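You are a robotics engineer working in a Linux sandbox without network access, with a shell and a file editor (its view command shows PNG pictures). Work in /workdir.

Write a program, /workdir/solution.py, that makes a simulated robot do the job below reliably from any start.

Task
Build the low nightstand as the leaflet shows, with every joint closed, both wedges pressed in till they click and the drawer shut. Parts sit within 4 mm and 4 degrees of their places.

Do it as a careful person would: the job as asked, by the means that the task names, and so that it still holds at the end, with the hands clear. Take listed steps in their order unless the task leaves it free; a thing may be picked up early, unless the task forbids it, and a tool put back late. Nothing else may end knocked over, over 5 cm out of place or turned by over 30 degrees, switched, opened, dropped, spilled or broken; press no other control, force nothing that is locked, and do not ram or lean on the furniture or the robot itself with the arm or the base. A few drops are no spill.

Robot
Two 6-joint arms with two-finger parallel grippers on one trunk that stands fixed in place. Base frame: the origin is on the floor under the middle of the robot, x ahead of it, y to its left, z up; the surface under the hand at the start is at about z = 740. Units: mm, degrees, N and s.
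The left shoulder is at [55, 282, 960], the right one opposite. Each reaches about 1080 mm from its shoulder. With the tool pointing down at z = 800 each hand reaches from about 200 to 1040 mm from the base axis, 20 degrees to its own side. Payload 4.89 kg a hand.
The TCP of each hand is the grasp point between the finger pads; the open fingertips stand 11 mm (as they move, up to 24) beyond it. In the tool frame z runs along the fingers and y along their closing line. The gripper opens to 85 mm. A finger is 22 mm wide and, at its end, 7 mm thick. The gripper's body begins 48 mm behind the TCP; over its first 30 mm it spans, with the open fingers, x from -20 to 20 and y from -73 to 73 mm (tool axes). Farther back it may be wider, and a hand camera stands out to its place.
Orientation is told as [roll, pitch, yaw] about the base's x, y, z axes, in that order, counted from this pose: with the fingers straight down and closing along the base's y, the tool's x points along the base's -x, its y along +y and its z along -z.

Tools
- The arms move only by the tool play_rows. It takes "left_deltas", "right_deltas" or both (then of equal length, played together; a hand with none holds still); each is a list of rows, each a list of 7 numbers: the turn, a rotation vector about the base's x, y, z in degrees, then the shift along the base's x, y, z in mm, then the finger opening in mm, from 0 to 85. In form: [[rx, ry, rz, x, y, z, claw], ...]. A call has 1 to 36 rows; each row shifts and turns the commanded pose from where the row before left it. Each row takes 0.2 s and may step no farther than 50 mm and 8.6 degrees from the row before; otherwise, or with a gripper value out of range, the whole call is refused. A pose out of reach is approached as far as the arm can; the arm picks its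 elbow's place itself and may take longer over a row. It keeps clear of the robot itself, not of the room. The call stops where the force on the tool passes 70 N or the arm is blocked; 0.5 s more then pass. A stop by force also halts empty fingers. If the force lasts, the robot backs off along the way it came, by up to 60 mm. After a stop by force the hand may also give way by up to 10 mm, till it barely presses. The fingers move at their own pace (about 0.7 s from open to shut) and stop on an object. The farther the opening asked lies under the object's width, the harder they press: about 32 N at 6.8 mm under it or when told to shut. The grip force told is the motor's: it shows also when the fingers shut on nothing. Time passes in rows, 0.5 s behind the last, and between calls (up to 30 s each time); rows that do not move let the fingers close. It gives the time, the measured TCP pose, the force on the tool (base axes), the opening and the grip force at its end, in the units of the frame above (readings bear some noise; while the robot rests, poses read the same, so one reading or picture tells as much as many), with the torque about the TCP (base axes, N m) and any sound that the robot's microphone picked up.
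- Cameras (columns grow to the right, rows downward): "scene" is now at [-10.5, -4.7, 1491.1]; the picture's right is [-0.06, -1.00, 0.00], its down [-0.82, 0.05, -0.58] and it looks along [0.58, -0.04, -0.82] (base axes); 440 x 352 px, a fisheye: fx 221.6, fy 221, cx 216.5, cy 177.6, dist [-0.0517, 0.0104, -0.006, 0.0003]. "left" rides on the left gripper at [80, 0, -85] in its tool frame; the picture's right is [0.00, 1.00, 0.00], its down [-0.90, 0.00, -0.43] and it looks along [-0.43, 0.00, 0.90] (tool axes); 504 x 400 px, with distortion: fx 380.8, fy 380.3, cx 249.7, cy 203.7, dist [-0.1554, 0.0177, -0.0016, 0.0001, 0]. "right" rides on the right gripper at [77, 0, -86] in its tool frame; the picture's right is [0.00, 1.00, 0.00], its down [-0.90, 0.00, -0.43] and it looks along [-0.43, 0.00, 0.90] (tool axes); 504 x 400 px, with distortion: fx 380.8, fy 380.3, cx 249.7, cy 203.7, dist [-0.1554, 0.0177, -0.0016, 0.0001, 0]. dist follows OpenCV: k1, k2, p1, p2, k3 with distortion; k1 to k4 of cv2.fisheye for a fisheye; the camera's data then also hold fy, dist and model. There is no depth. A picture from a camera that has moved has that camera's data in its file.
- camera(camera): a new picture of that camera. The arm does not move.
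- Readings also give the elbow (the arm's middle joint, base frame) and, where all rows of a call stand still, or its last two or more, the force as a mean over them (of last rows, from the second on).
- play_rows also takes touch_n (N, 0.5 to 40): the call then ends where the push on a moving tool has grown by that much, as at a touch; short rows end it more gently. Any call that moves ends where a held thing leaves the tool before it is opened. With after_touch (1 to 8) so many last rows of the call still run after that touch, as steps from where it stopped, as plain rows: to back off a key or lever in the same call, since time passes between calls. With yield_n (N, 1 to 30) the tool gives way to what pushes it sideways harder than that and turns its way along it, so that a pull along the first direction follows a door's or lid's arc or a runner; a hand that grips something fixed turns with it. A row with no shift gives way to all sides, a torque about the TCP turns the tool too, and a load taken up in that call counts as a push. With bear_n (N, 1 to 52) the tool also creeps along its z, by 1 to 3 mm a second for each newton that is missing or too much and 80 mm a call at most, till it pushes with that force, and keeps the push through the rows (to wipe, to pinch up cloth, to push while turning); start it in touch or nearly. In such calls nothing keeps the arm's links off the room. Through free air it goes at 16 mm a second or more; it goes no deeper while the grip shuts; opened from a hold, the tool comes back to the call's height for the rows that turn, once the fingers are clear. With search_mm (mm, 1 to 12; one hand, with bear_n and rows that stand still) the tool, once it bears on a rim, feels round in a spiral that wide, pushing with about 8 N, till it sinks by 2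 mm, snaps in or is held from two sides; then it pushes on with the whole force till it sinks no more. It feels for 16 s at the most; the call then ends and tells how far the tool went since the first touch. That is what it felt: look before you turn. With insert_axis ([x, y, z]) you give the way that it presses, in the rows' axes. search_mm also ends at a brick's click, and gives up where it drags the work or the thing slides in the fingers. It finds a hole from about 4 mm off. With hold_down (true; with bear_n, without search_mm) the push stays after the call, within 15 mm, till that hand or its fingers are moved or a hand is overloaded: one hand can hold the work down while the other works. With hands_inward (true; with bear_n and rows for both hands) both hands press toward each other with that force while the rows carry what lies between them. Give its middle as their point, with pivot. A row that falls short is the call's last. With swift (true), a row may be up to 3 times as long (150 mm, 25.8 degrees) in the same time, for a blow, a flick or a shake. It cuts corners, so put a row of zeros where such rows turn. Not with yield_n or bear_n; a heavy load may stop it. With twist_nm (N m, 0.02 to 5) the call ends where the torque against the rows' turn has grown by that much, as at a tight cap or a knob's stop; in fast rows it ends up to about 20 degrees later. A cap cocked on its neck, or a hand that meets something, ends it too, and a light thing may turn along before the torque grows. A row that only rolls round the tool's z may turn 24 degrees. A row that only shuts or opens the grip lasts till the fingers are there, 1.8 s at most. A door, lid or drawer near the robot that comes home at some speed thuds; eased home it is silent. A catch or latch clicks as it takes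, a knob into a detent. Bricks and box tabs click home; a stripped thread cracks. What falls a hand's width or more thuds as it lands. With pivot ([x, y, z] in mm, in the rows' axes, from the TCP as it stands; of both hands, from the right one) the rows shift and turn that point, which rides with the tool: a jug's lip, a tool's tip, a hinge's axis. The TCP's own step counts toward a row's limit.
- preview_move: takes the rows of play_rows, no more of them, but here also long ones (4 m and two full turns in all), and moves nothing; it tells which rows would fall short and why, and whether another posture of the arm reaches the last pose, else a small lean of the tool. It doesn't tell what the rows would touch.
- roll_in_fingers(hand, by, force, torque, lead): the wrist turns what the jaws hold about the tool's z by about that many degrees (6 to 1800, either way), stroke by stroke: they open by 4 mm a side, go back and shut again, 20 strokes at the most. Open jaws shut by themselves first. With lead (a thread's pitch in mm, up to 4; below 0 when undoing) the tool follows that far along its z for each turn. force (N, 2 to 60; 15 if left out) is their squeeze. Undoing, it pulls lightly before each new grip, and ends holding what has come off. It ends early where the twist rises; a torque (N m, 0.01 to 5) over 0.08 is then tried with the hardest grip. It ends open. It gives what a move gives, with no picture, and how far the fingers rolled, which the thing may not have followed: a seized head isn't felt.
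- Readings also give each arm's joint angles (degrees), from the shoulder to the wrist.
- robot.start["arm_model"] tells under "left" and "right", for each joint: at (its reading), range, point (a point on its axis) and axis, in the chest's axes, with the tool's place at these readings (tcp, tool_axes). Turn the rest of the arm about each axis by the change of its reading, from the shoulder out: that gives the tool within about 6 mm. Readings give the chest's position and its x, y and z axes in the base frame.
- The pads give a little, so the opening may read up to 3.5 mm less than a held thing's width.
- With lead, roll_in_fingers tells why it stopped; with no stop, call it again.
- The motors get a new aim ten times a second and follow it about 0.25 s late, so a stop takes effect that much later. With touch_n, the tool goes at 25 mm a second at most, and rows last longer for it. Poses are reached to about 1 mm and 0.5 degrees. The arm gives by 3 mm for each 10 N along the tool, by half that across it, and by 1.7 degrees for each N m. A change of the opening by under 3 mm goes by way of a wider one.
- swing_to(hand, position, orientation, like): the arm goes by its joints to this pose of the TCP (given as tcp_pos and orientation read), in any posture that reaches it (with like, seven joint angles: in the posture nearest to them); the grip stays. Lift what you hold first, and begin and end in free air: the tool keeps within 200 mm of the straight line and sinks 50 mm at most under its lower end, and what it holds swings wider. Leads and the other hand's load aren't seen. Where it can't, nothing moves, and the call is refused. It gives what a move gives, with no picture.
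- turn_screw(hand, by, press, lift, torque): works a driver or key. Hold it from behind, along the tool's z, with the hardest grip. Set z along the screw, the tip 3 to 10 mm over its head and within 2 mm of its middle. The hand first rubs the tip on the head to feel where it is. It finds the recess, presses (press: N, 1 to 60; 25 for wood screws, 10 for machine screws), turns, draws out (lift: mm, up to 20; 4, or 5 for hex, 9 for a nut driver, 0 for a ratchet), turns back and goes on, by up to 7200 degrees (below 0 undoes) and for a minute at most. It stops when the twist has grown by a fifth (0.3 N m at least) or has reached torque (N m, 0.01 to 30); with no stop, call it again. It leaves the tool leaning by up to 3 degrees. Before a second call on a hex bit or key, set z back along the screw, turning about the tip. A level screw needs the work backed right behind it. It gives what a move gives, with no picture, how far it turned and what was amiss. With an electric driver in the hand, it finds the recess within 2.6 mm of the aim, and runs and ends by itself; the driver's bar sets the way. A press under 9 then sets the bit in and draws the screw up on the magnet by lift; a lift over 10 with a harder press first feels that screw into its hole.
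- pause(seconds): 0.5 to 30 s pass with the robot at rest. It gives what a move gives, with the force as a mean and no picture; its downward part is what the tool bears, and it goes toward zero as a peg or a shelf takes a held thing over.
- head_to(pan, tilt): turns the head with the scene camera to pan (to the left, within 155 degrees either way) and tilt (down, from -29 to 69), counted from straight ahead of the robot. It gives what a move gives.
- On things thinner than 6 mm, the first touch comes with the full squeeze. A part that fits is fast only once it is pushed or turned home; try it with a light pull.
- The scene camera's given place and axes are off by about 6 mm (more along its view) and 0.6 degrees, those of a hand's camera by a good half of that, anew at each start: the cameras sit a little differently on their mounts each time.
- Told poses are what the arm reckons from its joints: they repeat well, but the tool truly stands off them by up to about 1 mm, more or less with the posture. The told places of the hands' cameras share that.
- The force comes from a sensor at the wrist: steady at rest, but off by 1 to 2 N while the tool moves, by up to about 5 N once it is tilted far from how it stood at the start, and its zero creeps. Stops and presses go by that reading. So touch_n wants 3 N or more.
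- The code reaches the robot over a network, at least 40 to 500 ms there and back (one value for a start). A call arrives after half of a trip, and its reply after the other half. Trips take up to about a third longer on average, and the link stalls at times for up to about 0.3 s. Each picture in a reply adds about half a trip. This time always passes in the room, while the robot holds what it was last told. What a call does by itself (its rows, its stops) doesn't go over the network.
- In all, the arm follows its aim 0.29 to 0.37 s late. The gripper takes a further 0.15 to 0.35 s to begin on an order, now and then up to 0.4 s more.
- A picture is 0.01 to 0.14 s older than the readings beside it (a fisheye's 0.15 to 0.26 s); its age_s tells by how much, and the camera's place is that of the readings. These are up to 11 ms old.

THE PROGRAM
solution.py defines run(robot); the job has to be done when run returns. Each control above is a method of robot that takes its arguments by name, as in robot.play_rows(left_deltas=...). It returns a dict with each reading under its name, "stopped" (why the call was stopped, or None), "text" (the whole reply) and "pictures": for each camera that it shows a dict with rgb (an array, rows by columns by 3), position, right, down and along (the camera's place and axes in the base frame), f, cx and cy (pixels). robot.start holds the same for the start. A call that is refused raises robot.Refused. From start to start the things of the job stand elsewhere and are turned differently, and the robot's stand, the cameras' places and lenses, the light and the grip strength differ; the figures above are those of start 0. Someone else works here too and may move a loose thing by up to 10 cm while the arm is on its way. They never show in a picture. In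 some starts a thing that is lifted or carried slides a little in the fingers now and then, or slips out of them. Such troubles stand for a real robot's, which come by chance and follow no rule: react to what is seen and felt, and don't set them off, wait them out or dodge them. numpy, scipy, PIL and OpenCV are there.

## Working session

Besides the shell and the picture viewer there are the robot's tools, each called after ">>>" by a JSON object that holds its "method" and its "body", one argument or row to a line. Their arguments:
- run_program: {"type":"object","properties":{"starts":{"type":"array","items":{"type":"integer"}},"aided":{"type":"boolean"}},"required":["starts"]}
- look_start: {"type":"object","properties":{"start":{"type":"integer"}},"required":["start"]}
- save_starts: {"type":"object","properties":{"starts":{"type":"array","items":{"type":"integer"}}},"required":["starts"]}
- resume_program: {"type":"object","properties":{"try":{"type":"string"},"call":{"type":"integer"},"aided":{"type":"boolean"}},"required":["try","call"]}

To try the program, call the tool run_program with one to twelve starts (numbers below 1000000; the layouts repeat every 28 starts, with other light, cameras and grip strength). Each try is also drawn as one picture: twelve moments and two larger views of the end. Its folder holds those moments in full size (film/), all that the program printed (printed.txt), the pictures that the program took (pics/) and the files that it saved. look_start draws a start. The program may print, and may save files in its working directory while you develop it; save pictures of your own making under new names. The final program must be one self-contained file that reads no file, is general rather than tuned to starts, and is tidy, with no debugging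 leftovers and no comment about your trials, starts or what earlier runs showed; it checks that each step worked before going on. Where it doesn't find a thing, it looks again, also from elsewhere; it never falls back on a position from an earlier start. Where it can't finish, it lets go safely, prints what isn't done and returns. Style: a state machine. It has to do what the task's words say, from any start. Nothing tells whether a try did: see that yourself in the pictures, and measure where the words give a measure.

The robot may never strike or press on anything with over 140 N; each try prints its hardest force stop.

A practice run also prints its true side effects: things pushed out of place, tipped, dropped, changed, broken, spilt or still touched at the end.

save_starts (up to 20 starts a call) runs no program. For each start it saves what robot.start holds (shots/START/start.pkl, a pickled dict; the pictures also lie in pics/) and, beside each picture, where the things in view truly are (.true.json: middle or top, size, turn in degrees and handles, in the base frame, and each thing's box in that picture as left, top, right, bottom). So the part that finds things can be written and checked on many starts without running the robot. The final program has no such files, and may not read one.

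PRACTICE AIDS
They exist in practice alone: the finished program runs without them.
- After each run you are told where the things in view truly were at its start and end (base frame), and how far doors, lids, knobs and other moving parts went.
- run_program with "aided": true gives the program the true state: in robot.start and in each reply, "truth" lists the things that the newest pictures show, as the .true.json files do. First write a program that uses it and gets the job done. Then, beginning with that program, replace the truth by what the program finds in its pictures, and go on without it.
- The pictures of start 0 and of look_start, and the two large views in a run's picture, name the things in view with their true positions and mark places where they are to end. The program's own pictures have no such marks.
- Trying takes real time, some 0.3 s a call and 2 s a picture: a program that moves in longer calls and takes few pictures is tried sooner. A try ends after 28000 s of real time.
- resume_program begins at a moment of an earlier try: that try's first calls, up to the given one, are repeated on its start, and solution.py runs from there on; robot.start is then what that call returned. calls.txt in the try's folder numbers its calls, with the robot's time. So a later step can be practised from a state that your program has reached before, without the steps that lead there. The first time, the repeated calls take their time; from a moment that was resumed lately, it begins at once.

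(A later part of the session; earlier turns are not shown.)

```bash
cd /workdir; cat src/c_vision.py src/a_kinematics.py
```

```text
# ---------------------------------------------------------------------------
# Seeing: the edges of known shapes are fitted to the pictures
# ---------------------------------------------------------------------------
WAYS = 8   # the directions of edges that are told apart


def edge_strengths(tones):
    """For each of the directions, how strongly each pixel shows an edge that runs so."""
    gx, gy = cv2.Sobel(tones, -1, 1, 0) / 8, cv2.Sobel(tones, -1, 0, 1) / 8
    xx, xy, yy = (gx * gx).sum(2), (gx * gy).sum(2), (gy * gy).sum(2)
    angles = np.arange(WAYS, dtype=np.float32)[:, None, None] * np.float32(2 * np.pi / WAYS)
    mean, swing = (xx + yy) / 2 + 1e-8, (xx - yy) / 2 * np.cos(angles) + xy * np.sin(angles)
    return np.maximum(np.sqrt(np.abs(mean - swing)) - np.sqrt(np.abs(mean + swing)), 0)


def way_of(directions):
    return np.round(np.arctan2(directions[:, 1], directions[:, 0]) / np.pi * WAYS).astype(int) % WAYS


class View:
    """A picture, the lens that took it and where that stood."""

    def __init__(self, picture, hand=None):
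        axes = np.column_stack([picture["right"], picture["down"], picture["along"]])
        self.told = frame(Rotation.from_matrix(axes).as_matrix(), picture["position"])
        self.hand, self.own_error = hand, np.zeros(6)
        self.spread = ONLOOKER_SPREAD if hand and hand.other.load else VIEW_SPREAD
        self.pose = self.told @ small_move(hand.mount_error) if hand else self.told
        self.focal = np.array([picture["f"], picture.get("fy", picture["f"])])
        self.centre = np.array([picture["cx"], picture["cy"]])
        self.dist = np.array(picture["dist"], float)
        self.fisheye = picture.get("model") == "fisheye"
        self.rgb = np.asarray(picture["rgb"])
        self.size = np.array(self.rgb.shape[1::-1])
        logs = np.log(cv2.GaussianBlur(self.rgb.astype(np.float32), (0, 0), 0.6) + 40)
        self.tones = np.dstack([logs.mean(2), 1.2 * (logs[..., 0] - logs[..., 2]),
                                1.2 * (logs[..., 1] - logs.mean(2))]).astype(np.float32)
        self.screens, self.maps = [], {}

    def from_pose(self, pose):
        """The same lens standing elsewhere."""
        view = copy.copy(self)
        view.pose = pose
        return view

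    def correct(self, own_error):
        self.own_error = own_error.copy()
        self.pose = self.told @ small_move(self.hand.mount_error) @ small_move(own_error)

    def settled(self):
        """The view with its place taken as nearly certain."""
        view = copy.copy(self)
        view.told = self.pose @ inv(small_move(self.hand.mount_error))
        view.own_error, view.spread = np.zeros(6), VIEW_SPREAD / 2
        return view

    def project(self, points):
        """Pixels of points in the base frame, and which of them fall in the picture."""
        q = (points - self.pose[:3, 3]) @ self.pose[:3, :3]
        depth = np.maximum(q[..., 2], 1e-3)
        x, y = q[..., 0] / depth, q[..., 1] / depth
        r2 = x * x + y * y
        if self.fisheye:
            r = np.sqrt(r2) + 1e-9
            angle = np.arctan(r)
            scale = angle * np.polyval([*self.dist[::-1], 1], angle * angle) / r
            flat, fair = np.stack([x * scale, y * scale], -1), r2 < 6
        else:
            k1, k2, p1, p2, k3 = self.dist
            fair, r2 = r2 < 1.3, np.minimum(r2, 1.3)
            scale = 1 + r2 * (k1 + r2 * (k2 + r2 * k3))
            flat = np.stack([x * scale + 2 * p1 * x * y + p2 * (r2 + 2 * x * x),
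                             y * scale + 2 * p2 * x * y + p1 * (r2 + 2 * y * y)], -1)
        pixels = flat * self.focal + self.centre
        return pixels, fair & (q[..., 2] > 20) & (pixels > 3).all(-1) & (pixels < self.size - 4).all(-1)

    def sees(self, points, things):
        """Which points are in the picture and not behind a hand or one of the (shape, pose) things."""
        seen = self.project(points)[1]
        for shape, pose in itertools.chain(things, self.screens):
            if seen.any():
                back = inv(pose)
                seen[seen] = ~shape.hides(place(back, self.pose[:3, 3]), place(back, points[seen]))
        return seen

    def across(self, points, directions):
        """Pixels of edge points, the edges' normals in the picture, and which edges show their length."""
        pixels = self.project(points)[0]
        along = self.project(points + directions)[0] - pixels
        length = norm(along, axis=-1) + 1e-9
        head_on = length * norm(points - self.pose[:3, 3], axis=-1) / self.focal[0] < 0.3
        return pixels, np.stack([-along[..., 1], along[..., 0]], -1) / length[..., None], ~head_on

    def edge_maps(self, blur):
        """For each direction a picture of how well an edge that runs so shows within so many pixels."""
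        if blur not in self.maps:
            self.maps[blur] = np.array([cv2.blur(cv2.dilate((255 * edges / (edges + 0.02)).astype(np.uint8),
                                                            np.ones((blur, blur))), (blur, blur))
                                        for edges in edge_strengths(self.tones)])
        return self.maps[blur]

    def find_edges(self, pixels, normals, span):
        """The offset along each normal to the likeliest edge within the span, and its strength."""
        steps = np.arange(-span - 1.5, span + 1.6, 0.5)
        sideways = np.stack([normals[:, 1], -normals[:, 0]], -1)
        grid = (pixels[:, None, None] + steps[None, :, None, None] * normals[:, None, None]
                + np.array([-2.0, -1, 0, 1, 2])[None, None, :, None] * sideways[:, None, None])
        grid = grid.reshape(len(pixels), -1, 2).astype(np.float32)
        profile = cv2.remap(self.tones, grid[..., 0], grid[..., 1], cv2.INTER_CUBIC,
                            borderMode=cv2.BORDER_REPLICATE).reshape(len(pixels), len(steps), 5, 3).mean(2)
        slope = norm(profile[:, 4:] - profile[:, :-4], axis=2) / 2
        before, here, after = slope[:, :-2], slope[:, 1:-1], slope[:, 2:]
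        offsets = steps[3:-3]
        score = ((here >= before) & (here > after)) * here / (here + 0.05) * np.exp(-(offsets / span) ** 2)
        rows, best = np.arange(len(pixels)), score.argmax(1)
        before, here, after = before[rows, best], here[rows, best], after[rows, best]
        fine = 0.25 * (before - after) / np.minimum(before - 2 * here + after, -1e-9)
        return offsets[best] + np.clip(fine, -0.25, 0.25), here * (score[rows, best] > 0)


class Outline:
    """The edge points of a thing that a view should show, with their pixels, the edges' normals there,
    and how far each edge moves along its normal for a shift of the point (px/mm)."""

    def __init__(self, view, thing, things):
        pose, shape = thing.pose, thing.shape
        scale = max(shape.distance(place(inv(pose), view.pose[None, :3, 3]))[0], 110) / view.focal[0]
        local, directions, numbers = shape.edge_points(6 * scale, 2 * scale)
        points = place(pose, local)
        pixels, normals, lengthwise = view.across(points, directions @ pose[:3, :3].T)
        keep = view.sees(points, [(t.shape, t.pose) for t in {thing, *things}]) & lengthwise
        self.points, self.pixels, self.normals = points[keep], pixels[keep], normals[keep]
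        self.slopes = np.stack([((view.project(self.points + 0.1 * axis)[0] - self.pixels) * self.normals).sum(1)
                                for axis in np.eye(3)], 1) * 10
        self.bluntness = BLUNTNESS * norm(self.slopes, axis=1)
        self.shared = (numbers[keep, None] == np.unique(numbers[keep])) * self.bluntness[:, None]

    def weigh(self, slopes, weights):
        """The slopes, transposed and weighted for least squares; the points of one edge share an error."""
        weights = weights / EDGE_NOISE ** 2
        weighted = slopes.T * weights
        return weighted - weighted @ self.shared / (weights @ self.shared ** 2 + 1) @ (self.shared.T * weights)

    def slopes_in(self, pivot):
        """How far the edges move for a small move of the thing, given in the pivot's frame."""
        turning = np.cross(self.points - pivot[:3, 3], self.slopes) * np.radians(1)
        return np.hstack([self.slopes @ pivot[:3, :3], turning @ pivot[:3, :3]])


class EdgeMatch(Outline):
    """An outline with, for each point, the offset to the edge found near it (px) and a weight."""

    def __init__(self, view, thing, things, span):
        super().__init__(view, thing, things)
        self.offsets = self.weights = np.zeros(0)
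        if len(self.points):
            span = max(span, 2 * np.median(self.bluntness))
            self.offsets, strength = view.find_edges(self.pixels, self.normals, span)
            self.weights = (np.clip((strength - 0.008) / 0.04, 0, 1)
                            * np.clip(1 - (self.offsets / max(1.2 * span, 1.5)) ** 2, 0, 1) ** 2)


def whole(thing, things):
    """A thing and what it carries."""
    return [thing] + [other for other in things if other.carrier is thing]


def support(views, members, things):
    """How many edge points of the members the views should show, and the share that they do show."""
    matches = [EdgeMatch(view, member, things, 1.5) for view in views for member in members]
    count = sum(len(match.weights) for match in matches)
    return count, sum(match.weights.sum() for match in matches) / max(count, 1)


RESTING = (30, 30, 0.05, 0.01, 0.01, 15)   # how far a thing on a level surface may be from its guess,
SETTLED = (3, 3, 0.05, 0.01, 0.01, 1.5)    # one that has been seen there before,
SEATED = (1.5, 1.5, 1, 0.6, 0.6, 1)        # one in its joint,
ASKEW = (3, 3, 3, 2, 2, 2)                 # one that leans on something,
HELD = (4, 1, 4, 0.5, 5, 0.5)              # one between the pads, in the tool's axes,
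UNSURE = (40, 1, 40, 0.5, 10, 0.5)         # and one that may have been moved just before they shut
MOUNT_SPREAD = np.array([5, 5, 5, 0.6, 0.6, 0.6])
VIEW_SPREAD = np.array([0.8, 0.8, 0.8, 0.08, 0.08, 0.08])
ONLOOKER_SPREAD = np.array([2.2, 2.2, 2.2, 0.15, 0.15, 0.15])   # of a view, as against the other hand, which is at work
EDGE_NOISE, FEW_POINTS = 1.5, 12
BLUNTNESS = 0.4   # mm by which an eased edge may seem to lie beside its place
SHOWN, FAIRLY_SHOWN, WELL_SHOWN = 0.55, 0.68, 0.75   # shares of its edges that show if a thing is where it should be


def pivot_of(thing):
    """The frame that a thing's leeway is given in."""
    if isinstance(thing.carrier, Hand):
        return thing.carrier.pose @ shift(z=10)
    return frame(thing.carrier and thing.carrier.pose[:3, :3], thing.middle)


def knowledge(view, spreads, things):
    """What a view tells about small moves of the things, whatever its own error: an information matrix."""
    normal = np.zeros((6 * len(spreads) + 6,) * 2)
    for i, thing in enumerate(spreads):
        outline = Outline(view, thing, things)
        slopes = np.zeros((len(outline.points), len(normal)))
        slopes[:, 6 * i:6 * i + 6], slopes[:, -6:] = outline.slopes_in(pivot_of(thing)), outline.slopes_in(view.pose)
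        normal += outline.weigh(slopes, np.full(len(slopes), 0.5)) @ slopes
    return normal[:-6, :-6] - normal[:-6, -6:] @ np.linalg.solve(normal[-6:, -6:] + np.diag(view.spread ** -2), normal[-6:, :-6])


class Question:
    """Where points of the first of some things are, as against the nearest of the others if there are any.
    The rows of scales weigh the directions: each is a direction over the error that it tolerates."""

    def __init__(self, spreads, things, points, scales=np.eye(3)):
        self.spreads, self.things, self.points = spreads, things, np.asarray(points)
        self.known = np.diag(np.concatenate(list(spreads.values())) ** -2.0)
        asked, *others = spreads
        moves = np.zeros((len(points), 3, len(spreads), 6))
        for move, point in zip(moves, self.points):
            nearest = sorted(others, key=lambda other: norm(other.middle - point))[:1]
            for thing, sign in zip([asked, *nearest], (1, -1)):
                axes, lever = pivot_of(thing)[:3, :3], point - pivot_of(thing)[:3, 3]
                move[:, list(spreads).index(thing)] = sign * np.hstack([axes, np.radians(np.cross(axes.T, lever).T)])
        self.moves = (scales @ moves.reshape(len(points), 3, -1)).reshape(-1, len(self.known))

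    def add(self, view):
        self.known = self.known + knowledge(view, self.spreads, self.things)

    def doubt(self, view=None):
        """The uncertainty that is left, or would be with a further view, as a share of what is tolerated."""
        known = self.known + (knowledge(view, self.spreads, self.things) if view else 0)
        return float(np.sqrt(np.sum(self.moves @ inv(known) * self.moves) / len(self.points)))


def fit(views, spreads, things, spans=(4, 3, 2, 1.5, 1.5), calibrate=False):
    """Moves things until their edges lie on those in the views. spreads gives for each of them the
    leeway (mm and degrees) in the axes of its carrier, or else of the room. What a thing carries
    moves with it. With calibrate, the errors of the cameras' mounts are found as well."""
    pivots = {thing: pivot_of(thing) for thing in spreads}
    rests = {thing: inv(pivots[thing]) @ thing.pose for thing in spreads}
    errors = {thing: np.zeros(6) for thing in spreads}
    leeway = dict(spreads)
    for view in views:
        errors[view], leeway[view] = view.own_error.copy(), view.spread
        if calibrate:
            errors[view.hand], leeway[view.hand] = view.hand.mount_error.copy(), MOUNT_SPREAD
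    columns = {key: np.arange(6) + 6 * i for i, key in enumerate(errors)}
    prior = np.concatenate([1.0 / np.square(leeway[key]) for key in errors])
    for span in spans:
        normal, pull = np.diag(prior), -prior * np.concatenate(list(errors.values()))
        for view, thing in itertools.product(views, spreads):
            for member in [t for t in whole(thing, things) if t is thing or t not in spreads]:
                match = EdgeMatch(view, member, things, span)
                by_camera = -match.slopes_in(view.pose)
                keys = [thing, view] + [view.hand] * calibrate
                slopes = np.hstack([match.slopes_in(pivots[thing]), by_camera] + [by_camera] * calibrate)
                weighted, at = match.weigh(slopes, match.weights), np.concatenate([columns[k] for k in keys])
                normal[np.ix_(at, at)] += weighted @ slopes
                pull[at] += weighted @ match.offsets
        step = np.linalg.solve(normal, pull)
        for key in errors:
            errors[key] += step[columns[key]]
        for thing in spreads:
            thing.pose = pivots[thing] @ small_move(errors[thing]) @ rests[thing]
        for view in views:
            if calibrate:
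                view.hand.mount_error = errors[view.hand].copy()
            view.correct(errors[view])


def likely_poses(views, thing, reach, things):
    """The few poses within the reach (in the axes of the thing's pivot) that lay its outline best on edges."""
    pivot, random, outlines = pivot_of(thing), np.random.default_rng(0), [Outline(view, thing, things) for view in views]
    slopes = np.vstack([outline.slopes_in(pivot) for outline in outlines])
    if len(slopes) < FEW_POINTS:
        return []
    some, reach = slice(None, None, len(slopes) // 150 + 1), np.maximum(reach, 0.01)
    moves = random.uniform(-1, 1, (4000, 2, 3)) * random.uniform(0, 1, (4000, 2, 3))
    moves = (moves @ thing.pose[:3, :3].T @ pivot[:3, :3]).reshape(-1, 6) * reach
    for blur, kept in ((9, 40), (5, 25), (3, 3)):
        shifts, scores = pivot @ small_move(moves) @ inv(pivot), -0.03 * norm(moves / reach, axis=1)
        for view, outline in zip(views, outlines):
            pixels, inside = view.project(outline.points[some] @ shifts[:, :3, :3].swapaxes(1, 2) + shifts[:, None, :3, 3])
            columns, rows = np.moveaxis(np.where(inside[..., None], pixels + 0.5, 0).astype(int), -1, 0)
            shown = view.edge_maps(blur)[way_of(outline.normals[some, ::-1] * (1, -1)), rows, columns] / 255
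            scores += ((shown - 0.35) * inside).sum(1) / len(slopes[some])
        order = np.argsort(-scores)[:900]
        if thing.carrier is None:
            order = order[~intrudes(thing, things, shifts[order] @ thing.pose, 1 + blur)]
        metric = np.linalg.cholesky(slopes.T @ slopes / len(slopes) / blur ** 2 + np.diag((reach / 8) ** -2))
        best = []
        while len(order) and len(best) < kept:
            best.append(order[0])
            order = order[norm((moves[order] - moves[order[0]]) @ metric, axis=1) > 8 / blur]
        if not best:
            return []
        moves = np.vstack([moves[best], *(moves[best] + random.normal(0, 0.6, (40, len(best), 6)) @ inv(metric))])
    return list(shifts[best] @ thing.pose)


def intrudes(thing, things, poses=None, depth=3):
    """For each of the poses, or else for its own, whether a thing would reach so far into another."""
    others = [Solids.of(other.shape, other.pose) for other in things if thing not in (other, other.carrier)]
    poses = thing.pose[None] if poses is None else poses
    if not others:
        return np.zeros(len(poses), bool)
    return Solids.of(thing.shape, poses).clearance(Solids.joined(others), 1) < -depth


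Fit = collections.namedtuple("Fit", "merit pose errors count share")


def refit(views, thing, spread, things, guesses=(), enough=1.0):
    """Fits a thing from where it should be and, unless that shows a large enough share of its edges, from the
    guessed poses and from likely ones. Keeps the best fit, and gives the count and the share of its edge points."""
    before, held = thing.pose, isinstance(thing.carrier, Hand)
    loose, tried, first_errors = thing.carrier is None and spread[2] < 1, [], [view.own_error for view in views]
    reach = np.array((90, 0, 90, 0, 25, 0) if held else (110, 110, 0, 0, 0, 25) if loose else 3 * np.array(spread))

    def restore(pose, errors):
        thing.pose = pose
        for view, error in zip(views, errors):
            view.correct(error)

    def fit_from(pose):
        restore(pose, first_errors)
        tried.append(thing.corners)
        fit(views, {thing: spread}, things, (6, 4, 3, 2, 1.5))
        tried.append(thing.corners)
        count, share = support(views, whole(thing, things), things)
        return Fit(count * (share - 0.5) - thing.strayed(before) / 25, thing.pose, [view.own_error for view in views], count, share)

    best, start = fit_from(before), before
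    for _ in range(3 * (best.share < enough)):
        restore(start, first_errors)
        for pose in [*guesses, *likely_poses(views, thing, reach, things)]:
            if all(np.abs(place(pose, thing.shape.corners) - corners).max() > 2 for corners in tried):
                rival = fit_from(pose)
                if rival.merit > best.merit + 0.04 * abs(best.merit) + 1 and not (loose and intrudes(thing, things)):
                    best = rival
        restore(best.pose, best.errors)
        if thing.strayed(start) < 8:
            break
        start = best.pose
    return best.count, best.share


class Plan:
    """What the views show of a level patch of the room, as seen from straight above."""
    CELL = 2.0

    def __init__(self, views, middle, reach, known):
        self.cells = int(reach / self.CELL)
        steps = np.arange(-self.cells, self.cells + 1) * self.CELL
        self.ground = np.stack(np.meshgrid(middle[0] + steps, middle[1] + steps), -1)
        self.views = [(view, self._open_pixels(view, known), self._woodiness(view)) for view in views]
        self.levels = {}

    @staticmethod
    def _open_pixels(view, known):
        mask = np.ones(view.rgb.shape[:2], np.float32)
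        for shape, pose in [(t.shape, t.pose) for t in known] + view.screens:
            for box in shape.boxes:
                corners = place(pose, list(itertools.product(*box)))
                ahead = (corners - view.pose[:3, 3]) @ view.pose[:3, 2] > 15
                if ahead.sum() > 2 and view.project(corners)[1].any():
                    hull = cv2.convexHull(view.project(corners[ahead])[0].clip(-2000, 2000).astype(np.int32))
                    cv2.fillConvexPoly(mask, hull, 0.0)
        return cv2.erode(mask, np.ones((3, 3)))

    @staticmethod
    def _woodiness(view):
        warmth = cv2.GaussianBlur(view.tones[..., 1], (0, 0), 1.0)
        return np.clip((warmth - np.percentile(warmth, 25) - 0.08) / 0.15, 0, 1)

    def level(self, z):
        """Evidence, in the plane at this height, for an edge of each direction, and lastly for wood."""
        z = round(z)
        if z not in self.levels:
            total, weight = np.zeros((WAYS + 1, *self.ground.shape[:2]), np.float32), 0.0
            for view, open_pixels, wood in self.views:
                pixels, inside = view.project(np.dstack([self.ground, np.full(self.ground.shape[:2], z)]))
                pixels = pixels.astype(np.float32)
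                tones, valid, wood = [cv2.remap(image, pixels, None, cv2.INTER_LINEAR)
                                      for image in (view.tones, open_pixels, wood)]
                valid = cv2.erode(valid * inside, np.ones((3, 3)))
                for way, edges in enumerate(edge_strengths(tones)):
                    total[way] += cv2.GaussianBlur(edges / (edges + 0.04), (0, 0), 0.8) * valid
                total[-1] += wood * valid
                weight = weight + valid
            total[:-1] = (total[:-1] + 0.03) / (weight + 0.3)
            total[-1] = (total[-1] + 0.15) / (weight + 0.3)
            self.levels[z] = total
        return self.levels[z]

    def candidates(self, shape, rotation, surface, yaws, count):
        """The likeliest poses of a shape that rests on the surface so turned, and by one of the yaws."""
        lying = frame(rotation, -rotation @ shape.middle)
        lying[2, 3] += surface - place(lying, shape.corners)[:, 2].min()
        size = norm(shape.high - shape.low)
        points, directions, _ = shape.edge_points(size / 22)
        above = place(inv(lying), [0, 0, 1e5])
        shown = ~shape.hides(above, points + 0.8 * lying[2, :3]) & (np.abs(directions @ lying[2, :3]) < 0.5)
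        points, directions = place(lying, points[shown]), directions[shown] @ rotation.T
        tops = place(lying, shape.boxes.mean(2)[:, None] + np.diff(shape.boxes)[:, None, :, 0] * np.array(
            [0.5 * lying[2, :3] + (1 - np.abs(lying[2, :3])) * f for f in np.linspace(-0.4, 0.4, 5)])).reshape(-1, 3)
        margin = int(size / 2 / self.CELL) + 1
        width = 2 * (self.cells - margin) + 1
        found = []
        for yaw in yaws:
            turned = turn(Z * yaw)
            score = np.zeros((width, width), np.float32)
            for group, layers, worth in ((points, way_of(directions @ turned.T), 1.0), (tops, [-1] * len(tops), 0.25)):
                for (x, y, z), layer in zip(group @ turned.T, layers):
                    i, j = margin + round(y / self.CELL), margin + round(x / self.CELL)
                    score += self.level(z)[layer, i:i + width, j:j + width] * (worth / len(group))
            for _ in range(2):
                i, j = np.unravel_index(score.argmax(), score.shape)
                found.append((score[i, j], frame(turned, (*self.ground[i + margin, j + margin], 0)) @ lying))
                score[max(i - 3, 0):i + 4, max(j - 3, 0):j + 4] = 0
        best = []
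        for score, pose in sorted(found, key=lambda entry: -entry[0]):
            if len(best) < count and all(np.abs(place(pose, shape.corners) - place(other, shape.corners)).max() > 14
                                         for _, other in best):
                best.append((score, pose))
        return best


# ---------------------------------------------------------------------------
# The robot's body
# ---------------------------------------------------------------------------
UPPER_ARM, FOREARM, WRIST_OFFSET, WRIST_LINK, TOOL_LENGTH = 425.0, 392.2, 134.0, 100.0, 242.0
JOINT_LOW = np.array([-60.0, -40, 0, -60, 16, -173])
JOINT_HIGH = np.array([100.0, 100, 150, 265, 164, 173])
PAD_LENGTH, PAD_WIDTH = 37.5, 22.0
CAMERA_SHAPE = Shape([(66, 102, -20, 20, -118, -80), (38, 66, -10, 10, -128, -100)])


def tip_reach(opening):
    """How far the fingertips stand beyond the TCP."""
    return float(np.interp(opening, [0, 15, 34, 50, 60, 70, 85], [24.3, 24.1, 22.8, 20.6, 18.6, 16, 11]))


@functools.lru_cache(None)
def hand_shape(opening, slack=0.0):
    """The fingers and the gripper's body in the tool frame, grown by the slack."""
    w, tip, s = opening / 2, tip_reach(opening), slack
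    finger = [(-11 - s, 11 + s, w - s, w + 7 + s, tip - 38, tip + s),
              (-11 - s, 11 + s, w + 7, w + 14 + s, tip - 38, tip - 6 + s),
              (-15 - s, 15 + s, w + 2 - s, w + 22 + s, tip - 50, tip - 29 + s),
              (-20 - s, 20 + s, w + 2 - s, w + 31.5 + s, tip - 66, tip - 43 + s)]
    body = [(-20 - s, 20 + s, -60 - 0.35 * w - s, 60 + 0.35 * w + s, -95, tip - 66 + s),
            (-38, 38, -38, 38, -135, -95), (-58, -35, -20, 20, -118, -76)]
    return Shape(finger + mirrored(finger) + body)


class Arm:
    """Kinematics of one arm with its elbow up; joint angles come six to a row."""

    def __init__(self, side):
        self.mirror = np.array([1.0, 1.0 if side == "right" else -1.0, 1.0])
        self.shoulder = np.array([60.0, -420.0, 960.0])

    def _mirrored(self, poses):
        signs = np.append(self.mirror, 1)
        return poses * signs[:, None] * signs

    def _chain(self, joints):
        q = np.radians(joints).T[..., None]
        out, side = np.cos(q[0]) * X + np.sin(q[0]) * Y, np.cos(q[0]) * Y - np.sin(q[0]) * X
        elbow = self.shoulder + UPPER_ARM * (np.sin(q[1]) * out + np.cos(q[1]) * Z)
        wrist = elbow + FOREARM * (np.sin(q[1] + q[2]) * out + np.cos(q[1] + q[2]) * Z)
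        pitch = q[1] + q[2] - q[3]
        link = np.cos(pitch) * out - np.sin(pitch) * Z
        z = np.cos(q[4]) * side - np.sin(q[4]) * (np.sin(pitch) * out + np.cos(pitch) * Z)
        x = -np.cos(q[5]) * link - np.sin(q[5]) * np.cross(z, link)
        return side, elbow, wrist, link, wrist + WRIST_OFFSET * side + WRIST_LINK * link, x, z

    def tools(self, joints):
        centre, x, z = self._chain(joints)[-3:]
        poses = np.tile(np.eye(4), (len(joints), 1, 1))
        poses[:, :3] = np.stack([x, np.cross(z, x), z, centre + TOOL_LENGTH * z], -1)
        return self._mirrored(poses)

    def joints(self, tools):
        """Joint angles for the tool poses, and their slack: degrees within the limits, or half the spare reach."""
        tools = self._mirrored(tools)
        x, z = tools[:, :3, 0], tools[:, :3, 2]
        centre = tools[:, :3, 3] - TOOL_LENGTH * z - self.shoulder
        radius = np.maximum(norm(centre[:, :2], axis=1), WRIST_OFFSET + 1)
        swing = np.arctan2(centre[:, 1], centre[:, 0]) - np.arcsin(WRIST_OFFSET / radius)
        out = np.outer(np.cos(swing), X) + np.outer(np.sin(swing), Y)
        bend = np.arccos(np.clip((z * np.cross(Z, out)).sum(1), -1, 1))
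        pitch = np.arctan2(-(z * out).sum(1), -z[:, 2])
        link = np.cos(pitch)[:, None] * out - np.outer(np.sin(pitch), Z)
        wrist = centre - WRIST_LINK * link
        far, high = (wrist * out).sum(1), wrist[:, 2]
        cosine = (far ** 2 + high ** 2 - UPPER_ARM ** 2 - FOREARM ** 2) / (2 * UPPER_ARM * FOREARM)
        elbow = np.arccos(np.clip(cosine, -1, 1))
        lift = np.arctan2(far, high) - np.arctan2(FOREARM * np.sin(elbow), UPPER_ARM + FOREARM * np.cos(elbow))
        roll = np.arctan2(-(x * np.cross(z, link)).sum(1), -(x * link).sum(1))
        joints = np.degrees(np.column_stack([swing, lift, elbow, lift + elbow - pitch, bend, roll]))
        joints[:, 3] = wrap(joints[:, 3] - 100) + 100
        spare_reach = UPPER_ARM + FOREARM - 5 - np.hypot(far, high)
        return joints, np.minimum(np.minimum(joints - JOINT_LOW, JOINT_HIGH - joints).min(1), spare_reach / 2)

    def wrists(self, joints):
        """The two ends of the wrist: the tip of the forearm, and the root of the hand."""
        _, elbow, wrist, _, centre, _, _ = self._chain(joints)
        return np.stack([wrist + 0.1 * (wrist - elbow), centre], 1) * self.mirror

    def links(self, joints):
        """The upper arm and forearm, and the wrist, as two sets of solids."""
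        side, elbow, wrist, link, centre, _, z = self._chain(joints)
        inner = wrist + WRIST_OFFSET * side
        long = [(self.shoulder + 138 * side, elbow + 138 * side, 56), (elbow + 10 * side, elbow + 150 * side, 60),
                (elbow + 4 * side, wrist + 0.1 * (wrist - elbow) + 4 * side, 60)]
        short = [(wrist - 12 * side, inner - 6 * side, 43), (inner - 10 * link, centre + 2 * link, 43),
                 (centre - 20 * z, centre + 110 * z, 42)]
        return [Solids.rods(np.stack([rod[0] for rod in rods], 1) * self.mirror,
                            np.stack([rod[1] for rod in rods], 1) * self.mirror, [rod[2] for rod in rods])
                for rods in (long, short)]
```

```bash
cd /workdir; nproc; free -g; cat dev/seg.sh dev/brief.py; for s in 3 9 11 12 13 7 10 0; do echo == $s; grep -E "CHECKED|TROUBLE" runs/035_start$s/log.txt | cut -c1-170; done
```

```text
2
               total        used        free      shared  buff/cache   available
Mem:               3           0           2           0           0           3
Swap:              0           0           0
#!/bin/bash
# seg.sh run from to [width]: the log between two calls, shortened
awk -v b=$2 -v c=$3 '$1==b||($1=="##"&&$2==b){p=1} $1==c{p=0} p' $(ls -d /workdir/runs/$1* | tail -1)/log.txt | sed -e "s/; the commanded pose[^\"']*//; s/the force on the tool changed by as much as was asked/TOUCH/; s/'s line as far along as the tool got//; s/, / /g; s/stopped in row//; s/(right hand)//; s/(left hand)//; s/{'touch_n': /T/; s/ t=[0-9.]*//" | grep -vE "camera\{|view errors|doubt" | cut -c1-${4:-190}
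import sys, glob, re
n = int(sys.argv[2]) if len(sys.argv) > 2 else 40; w = int(sys.argv[3]) if len(sys.argv) > 3 else 170
for d in sorted(glob.glob(f'/workdir/runs/{sys.argv[1]}*')):
    out, joint, open_ = [], None, False
    for l in open(d + '/log.txt'):
        l = l.rstrip().replace(', ', ' ')
        m = re.match(r'## (\d+) (\w+) (.*) t=(\d+)', l)
        if m:
            if m[3] != joint or not open_: out.append(f'[{m[3]} t={m[4]}]' if m[3] != joint else '   '); joint, open_ = m[3], True
            out[-1] += f' {m[1]}:{m[2].lower()}'
        elif re.match(r'!!|Trace|  File|\w*Error|   (CHECKED|TOWED|FOUND)', l) or 'leant' in l:
            l = re.sub(r"; the commanded pose.*", '', l).replace('the force on the tool changed by as much as was asked', 'TOUCH')
            if 'leant' in l: l = l.split()[0] + ' ' + l[l.index('leant') - 30:]
            if len(out) > 1 and l in out[-2:]: continue
            out.append(l); open_ = False
    print('==', d.split('/')[-1]); print('\n'.join(o[:w] for o in out[-n:]))
== 3
   CHECKED right post CHOOSE [[0.2, -0.3, 0.3]] [ 0.2 -0.3  0.3 -0.  -0.  -1.6]
   CHECKED left post CHOOSE [[0.4, -0.2, 0.5]] [-0.3  0.2  0.5 -0.   0.1 -1.1]
!! TROUBLE 209 CHECK the lowest back board does not sit as it should
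!! TROUBLE 225 JOIN the post is not where it was
!! TROUBLE 238 FIND the base is not where it was
!! TROUBLE 251 FIND the base is not where it was
!! TROUBLE 264 FIND the base is not where it was
!! TROUBLE 277 FIND the base is not where it was
!! TROUBLE 290 FIND the base is not where it was
!! TROUBLE 303 FIND the base is not where it was
!! TROUBLE 316 FIND the base is not where it was
== 9
   CHECKED right post CHOOSE [[0.5, 0.1, 0.2]] [ 0.5  0.1  0.2  0.   0.  -0.3]
   CHECKED left post CHOOSE [[0.5, -0.0, 0.4]] [-0.4  0.   0.4 -0.   0.1 -0.6]
!! TROUBLE 204 CHECK the lowest back board does not sit as it should
!! TROUBLE 221 JOIN the post is not where it was
!! TROUBLE 235 FIND the base is not where it was
!! TROUBLE 248 FIND the base is not where it was
!! TROUBLE 261 FIND the base is not where it was
!! TROUBLE 274 FIND the base is not where it was
!! TROUBLE 287 FIND the base is not where it was
!! TROUBLE 300 FIND the base is not where it was
!! TROUBLE 313 FIND the base is not where it was
== 11
   CHECKED right post CHOOSE [[0.3, 0.1, 0.3]] [ 0.4  0.1  0.3 -0.   0.1 -0.5]
   CHECKED left post CHOOSE [[0.3, -0.1, 0.5]] [-0.2  0.1  0.5 -0.   0.1 -0.7]
   CHECKED lowest back board CHOOSE [[-0.8, -0.3, -0.7], [-1.7, -0.3, -0.1]] [-2.  -0.2 -0.8  0.1  0.7  0.2]
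!! TROUBLE 240 CHECK the middle back board does not sit as it should
!! TROUBLE 257 JOIN the post is not where it was
!! TROUBLE 270 FIND the base is not where it was
!! TROUBLE 283 FIND the base is not where it was
!! TROUBLE 296 FIND the base is not where it was
!! TROUBLE 309 FIND the base is not where it was
!! TROUBLE 322 FIND the base is not where it was
!! TROUBLE 335 FIND the base is not where it was
!! TROUBLE 348 FIND the base is not where it was
== 12
   CHECKED right post CHOOSE [[0.4, 0.0, 0.2]] [ 0.4  0.   0.2  0.   0.  -0.2]
   CHECKED left post CHOOSE [[0.4, 0.1, 0.5]] [-0.3 -0.   0.5 -0.1  0.1 -0.5]
!! TROUBLE 217 CHECK the lowest back board does not sit as it should
!! TROUBLE 234 JOIN the post is not where it was
!! TROUBLE 247 FIND the base is not where it was
!! TROUBLE 260 FIND the base is not where it was
!! TROUBLE 273 FIND the base is not where it was
!! TROUBLE 286 FIND the base is not where it was
!! TROUBLE 299 FIND the base is not where it was
!! TROUBLE 312 FIND the base is not where it was
!! TROUBLE 325 FIND the base is not where it was
== 13
   CHECKED right post CHOOSE [[0.6, -0.0, 0.5]] [ 0.6  0.   0.5 -0.1 -0.1 -1. ]
   CHECKED left post CHOOSE [[0.4, -0.3, 0.5]] [-0.4  0.2  0.5  0.1  0.  -0.6]
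!! TROUBLE 211 CHECK the lowest back board does not sit as it should
!! TROUBLE 226 JOIN the post is not where it was
!! TROUBLE 239 FIND the base is not where it was
!! TROUBLE 252 FIND the base is not where it was
!! TROUBLE 265 FIND the base is not where it was
!! TROUBLE 278 FIND the base is not where it was
!! TROUBLE 291 FIND the base is not where it was
!! TROUBLE 304 FIND the base is not where it was
!! TROUBLE 317 FIND the base is not where it was
== 7
   CHECKED right post CHOOSE [[0.3, -0.1, 0.4]] [ 0.2 -0.   0.4 -0.1 -0.1 -0.5]
   CHECKED left post CHOOSE [[0.8, -0.3, 0.4]] [-0.7  0.3  0.4  0.   0.1 -0.8]
   CHECKED lowest back board CHOOSE [[0.0, 1.4, -0.8], [0.5, 1.4, 1.2]] [ 1.3  0.7  0.   0.5 -0.2 -0. ]
   CHECKED middle back board CHOOSE [[1.3, 3.1, -0.6], [1.8, 3.1, 0.0]] [ 2.   1.9 -0.9  0.1 -0.9 -0.1]
!! TROUBLE 319 CHECK the top back board does not sit as it should
   CHECKED top back board CHOOSE [[-0.9, 0.9, -1.3], [-0.8, 0.9, -0.9]] [-0.4  1.  -1.4  0.1  0.3  0. ]
   CHECKED left side arm CHOOSE [[-0.4, 0.4, -0.1]] [-2.4 -0.7  0.4  0.7 -1.  -0.1]
   CHECKED right side arm CHOOSE [[-0.0, 0.1, 0.2]] [-2.7 -1.   0.4  0.3 -0.9 -0.2]
   CHECKED left wedge PRESS [[-0.2, -0.6, 1.6]] [-3.5 -1.   2.3 -0.2 -0.6 -0.4]
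   CHECKED left wedge CHOOSE [[0.4, -0.9, 0.1]] [-2.9 -1.3  1.  -1.2 -0.6 -0.8]
   CHECKED right wedge PRESS [[-0.3, -0.7, 1.6]] [-4.2 -1.   2.  -0.4 -0.1 -0.1]
   CHECKED right wedge CHOOSE [[0.2, -0.7, 0.4]] [-3.2 -1.6  0.6 -0.6 -0.4 -1. ]
   CHECKED top panel CHOOSE [[-1.0, -0.1, 0.3], [-0.9, -0.1, 0.2]] [-4.6 -1.1 -1.1 -0.  -1.   0. ]
   CHECKED drawer PRESS [[-24.0, -1.0, 0.3], [-22.9, -1.0, 0.4]] [-26.7  -0.2  -4.3   0.   -1.4  -0.3]
   CHECKED drawer CHOOSE [[-0.2, -0.5, 0.5], [-0.0, -0.5, 0.4]] [-3.4 -0.2 -3.4 -0.  -1.1 -0.1]
== 10
   CHECKED right post CHOOSE [[0.4, 0.3, 0.4]] [ 0.4  0.3  0.4 -0.1  0.1 -0.5]
   CHECKED left post CHOOSE [[0.5, -0.3, 0.4]] [-0.5  0.2  0.4  0.1  0.  -0.7]
   CHECKED lowest back board CHOOSE [[0.0, -0.7, -0.4], [0.1, -0.7, 0.0]] [ 0.4 -0.7 -0.3  0.1 -0.5 -0. ]
   CHECKED middle back board CHOOSE [[-1.1, 3.1, -0.3], [-1.1, 3.1, -0.5]] [-0.7  3.  -1.4 -0.   0.8  0. ]
   CHECKED top back board CHOOSE [[1.2, 1.4, -1.2], [0.2, 1.4, -1.9]] [ 1.   0.6 -1.7 -0.2 -0.4  0.3]
   CHECKED left side arm CHOOSE [[0.2, 0.3, 0.4]] [-2.3  1.   0.8  0.5 -1.  -0. ]
   CHECKED right side arm CHOOSE [[-0.2, 0.3, 0.3]] [-2.8  0.1  0.6  0.5 -1.  -0.1]
   CHECKED left wedge PRESS [[0.8, -0.7, 1.5]] [-1.9 -0.4  1.7 -0.7 -2.3  0.8]
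   CHECKED left wedge CHOOSE [[0.1, -0.5, 0.4]] [-2.8 -1.1  0.6 -0.5 -0.2  0.4]
   CHECKED right wedge PRESS [[0.7, 0.1, 1.5]] [-2.4 -0.3  2.  -0.4 -1.9 -0.4]
   CHECKED right wedge CHOOSE [[-0.2, -0.9, 0.4]] [-3.3 -1.1  0.7 -1.3  0.2  0.8]
!! TROUBLE 489 CHECK the top panel does not sit as it should
   CHECKED top panel CHOOSE [[-1.4, 0.8, 0.8], [-1.9, 0.8, -0.1]] [-5.3 -0.  -1.6 -0.2 -1.1  0.1]
!! TROUBLE 516 PICK_UP the drawer is not where it was
   CHECKED drawer PRESS [[-23.4, -1.5, 0.6], [-24.3, -1.5, 0.2]] [-27.   -3.3  -4.3  -0.1  -1.4   0.1]
   CHECKED drawer CHOOSE [[-0.1, -1.1, 0.9], [0.1, -1.1, 0.0]] [-3.3 -1.7 -3.7 -0.2 -1.3 -0.1]
== 0
   CHECKED right post CHOOSE [[0.2, -0.0, 0.3]] [ 0.2 -0.   0.3  0.  -0.  -0.4]
   CHECKED left post CHOOSE [[0.2, -0.3, 0.5]] [-0.1  0.4  0.5 -0.2  0.1 -0.9]
   CHECKED lowest back board CHOOSE [[1.0, 0.8, -1.1], [0.5, 0.8, -0.8]] [ 0.   1.2 -1.4  0.1 -0.4  0. ]
   CHECKED middle back board CHOOSE [[-1.8, 3.2, 0.4], [-2.2, 3.2, 0.3]] [-2.6  3.7 -0.  -0.   1.5  0. ]
!! TROUBLE 272 HAND_OVER the back board slipped out of the left hand
   CHECKED top back board CHOOSE [[-0.2, 0.3, -1.3], [-0.7, 0.3, -1.0]] [-0.8  0.7 -1.3  0.1  0.1  0.1]
   CHECKED left side arm CHOOSE [[-0.5, 0.3, 0.1]] [-4.   0.5  0.9 -0.1 -0.8  0. ]
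!! TROUBLE 376 PICK_UP the right side arm slipped out of the right hand
   CHECKED right side arm CHOOSE [[-0.1, 0.1, 0.2]] [-3.   0.4  0.6  0.3 -0.8 -0. ]
   CHECKED left wedge PRESS [[-0.6, 0.3, 1.6]] [-4.7  1.1  2.  -0.1  0.7  0.5]
   CHECKED left wedge CHOOSE [[0.0, 0.0, 0.1]] [-4.1  0.8  0.3 -0.4 -0.4  0.1]
   CHECKED right wedge PRESS [[0.8, -0.7, 1.6]] [-2.7 -0.   2.4 -0.5 -1.1  0.3]
   CHECKED right wedge CHOOSE [[0.8, 0.0, 0.4]] [-2.8  0.7  0.8  0.5 -1.2 -0.1]
   CHECKED top panel CHOOSE [[0.4, 0.3, -0.2], [0.3, 0.3, 0.1]] [-3.8  1.3 -1.6  0.1 -1.1  0.1]
   CHECKED drawer PRESS [[-24.9, 1.3, -0.2], [-24.0, 1.3, -0.2]] [-27.7   2.1  -4.4  -0.   -1.3  -0.2]
   CHECKED drawer CHOOSE [[-0.3, 1.1, -0.2], [-0.1, 1.1, -0.2]] [-3.6  1.3 -4.3  0.  -1.2  0. ]
```

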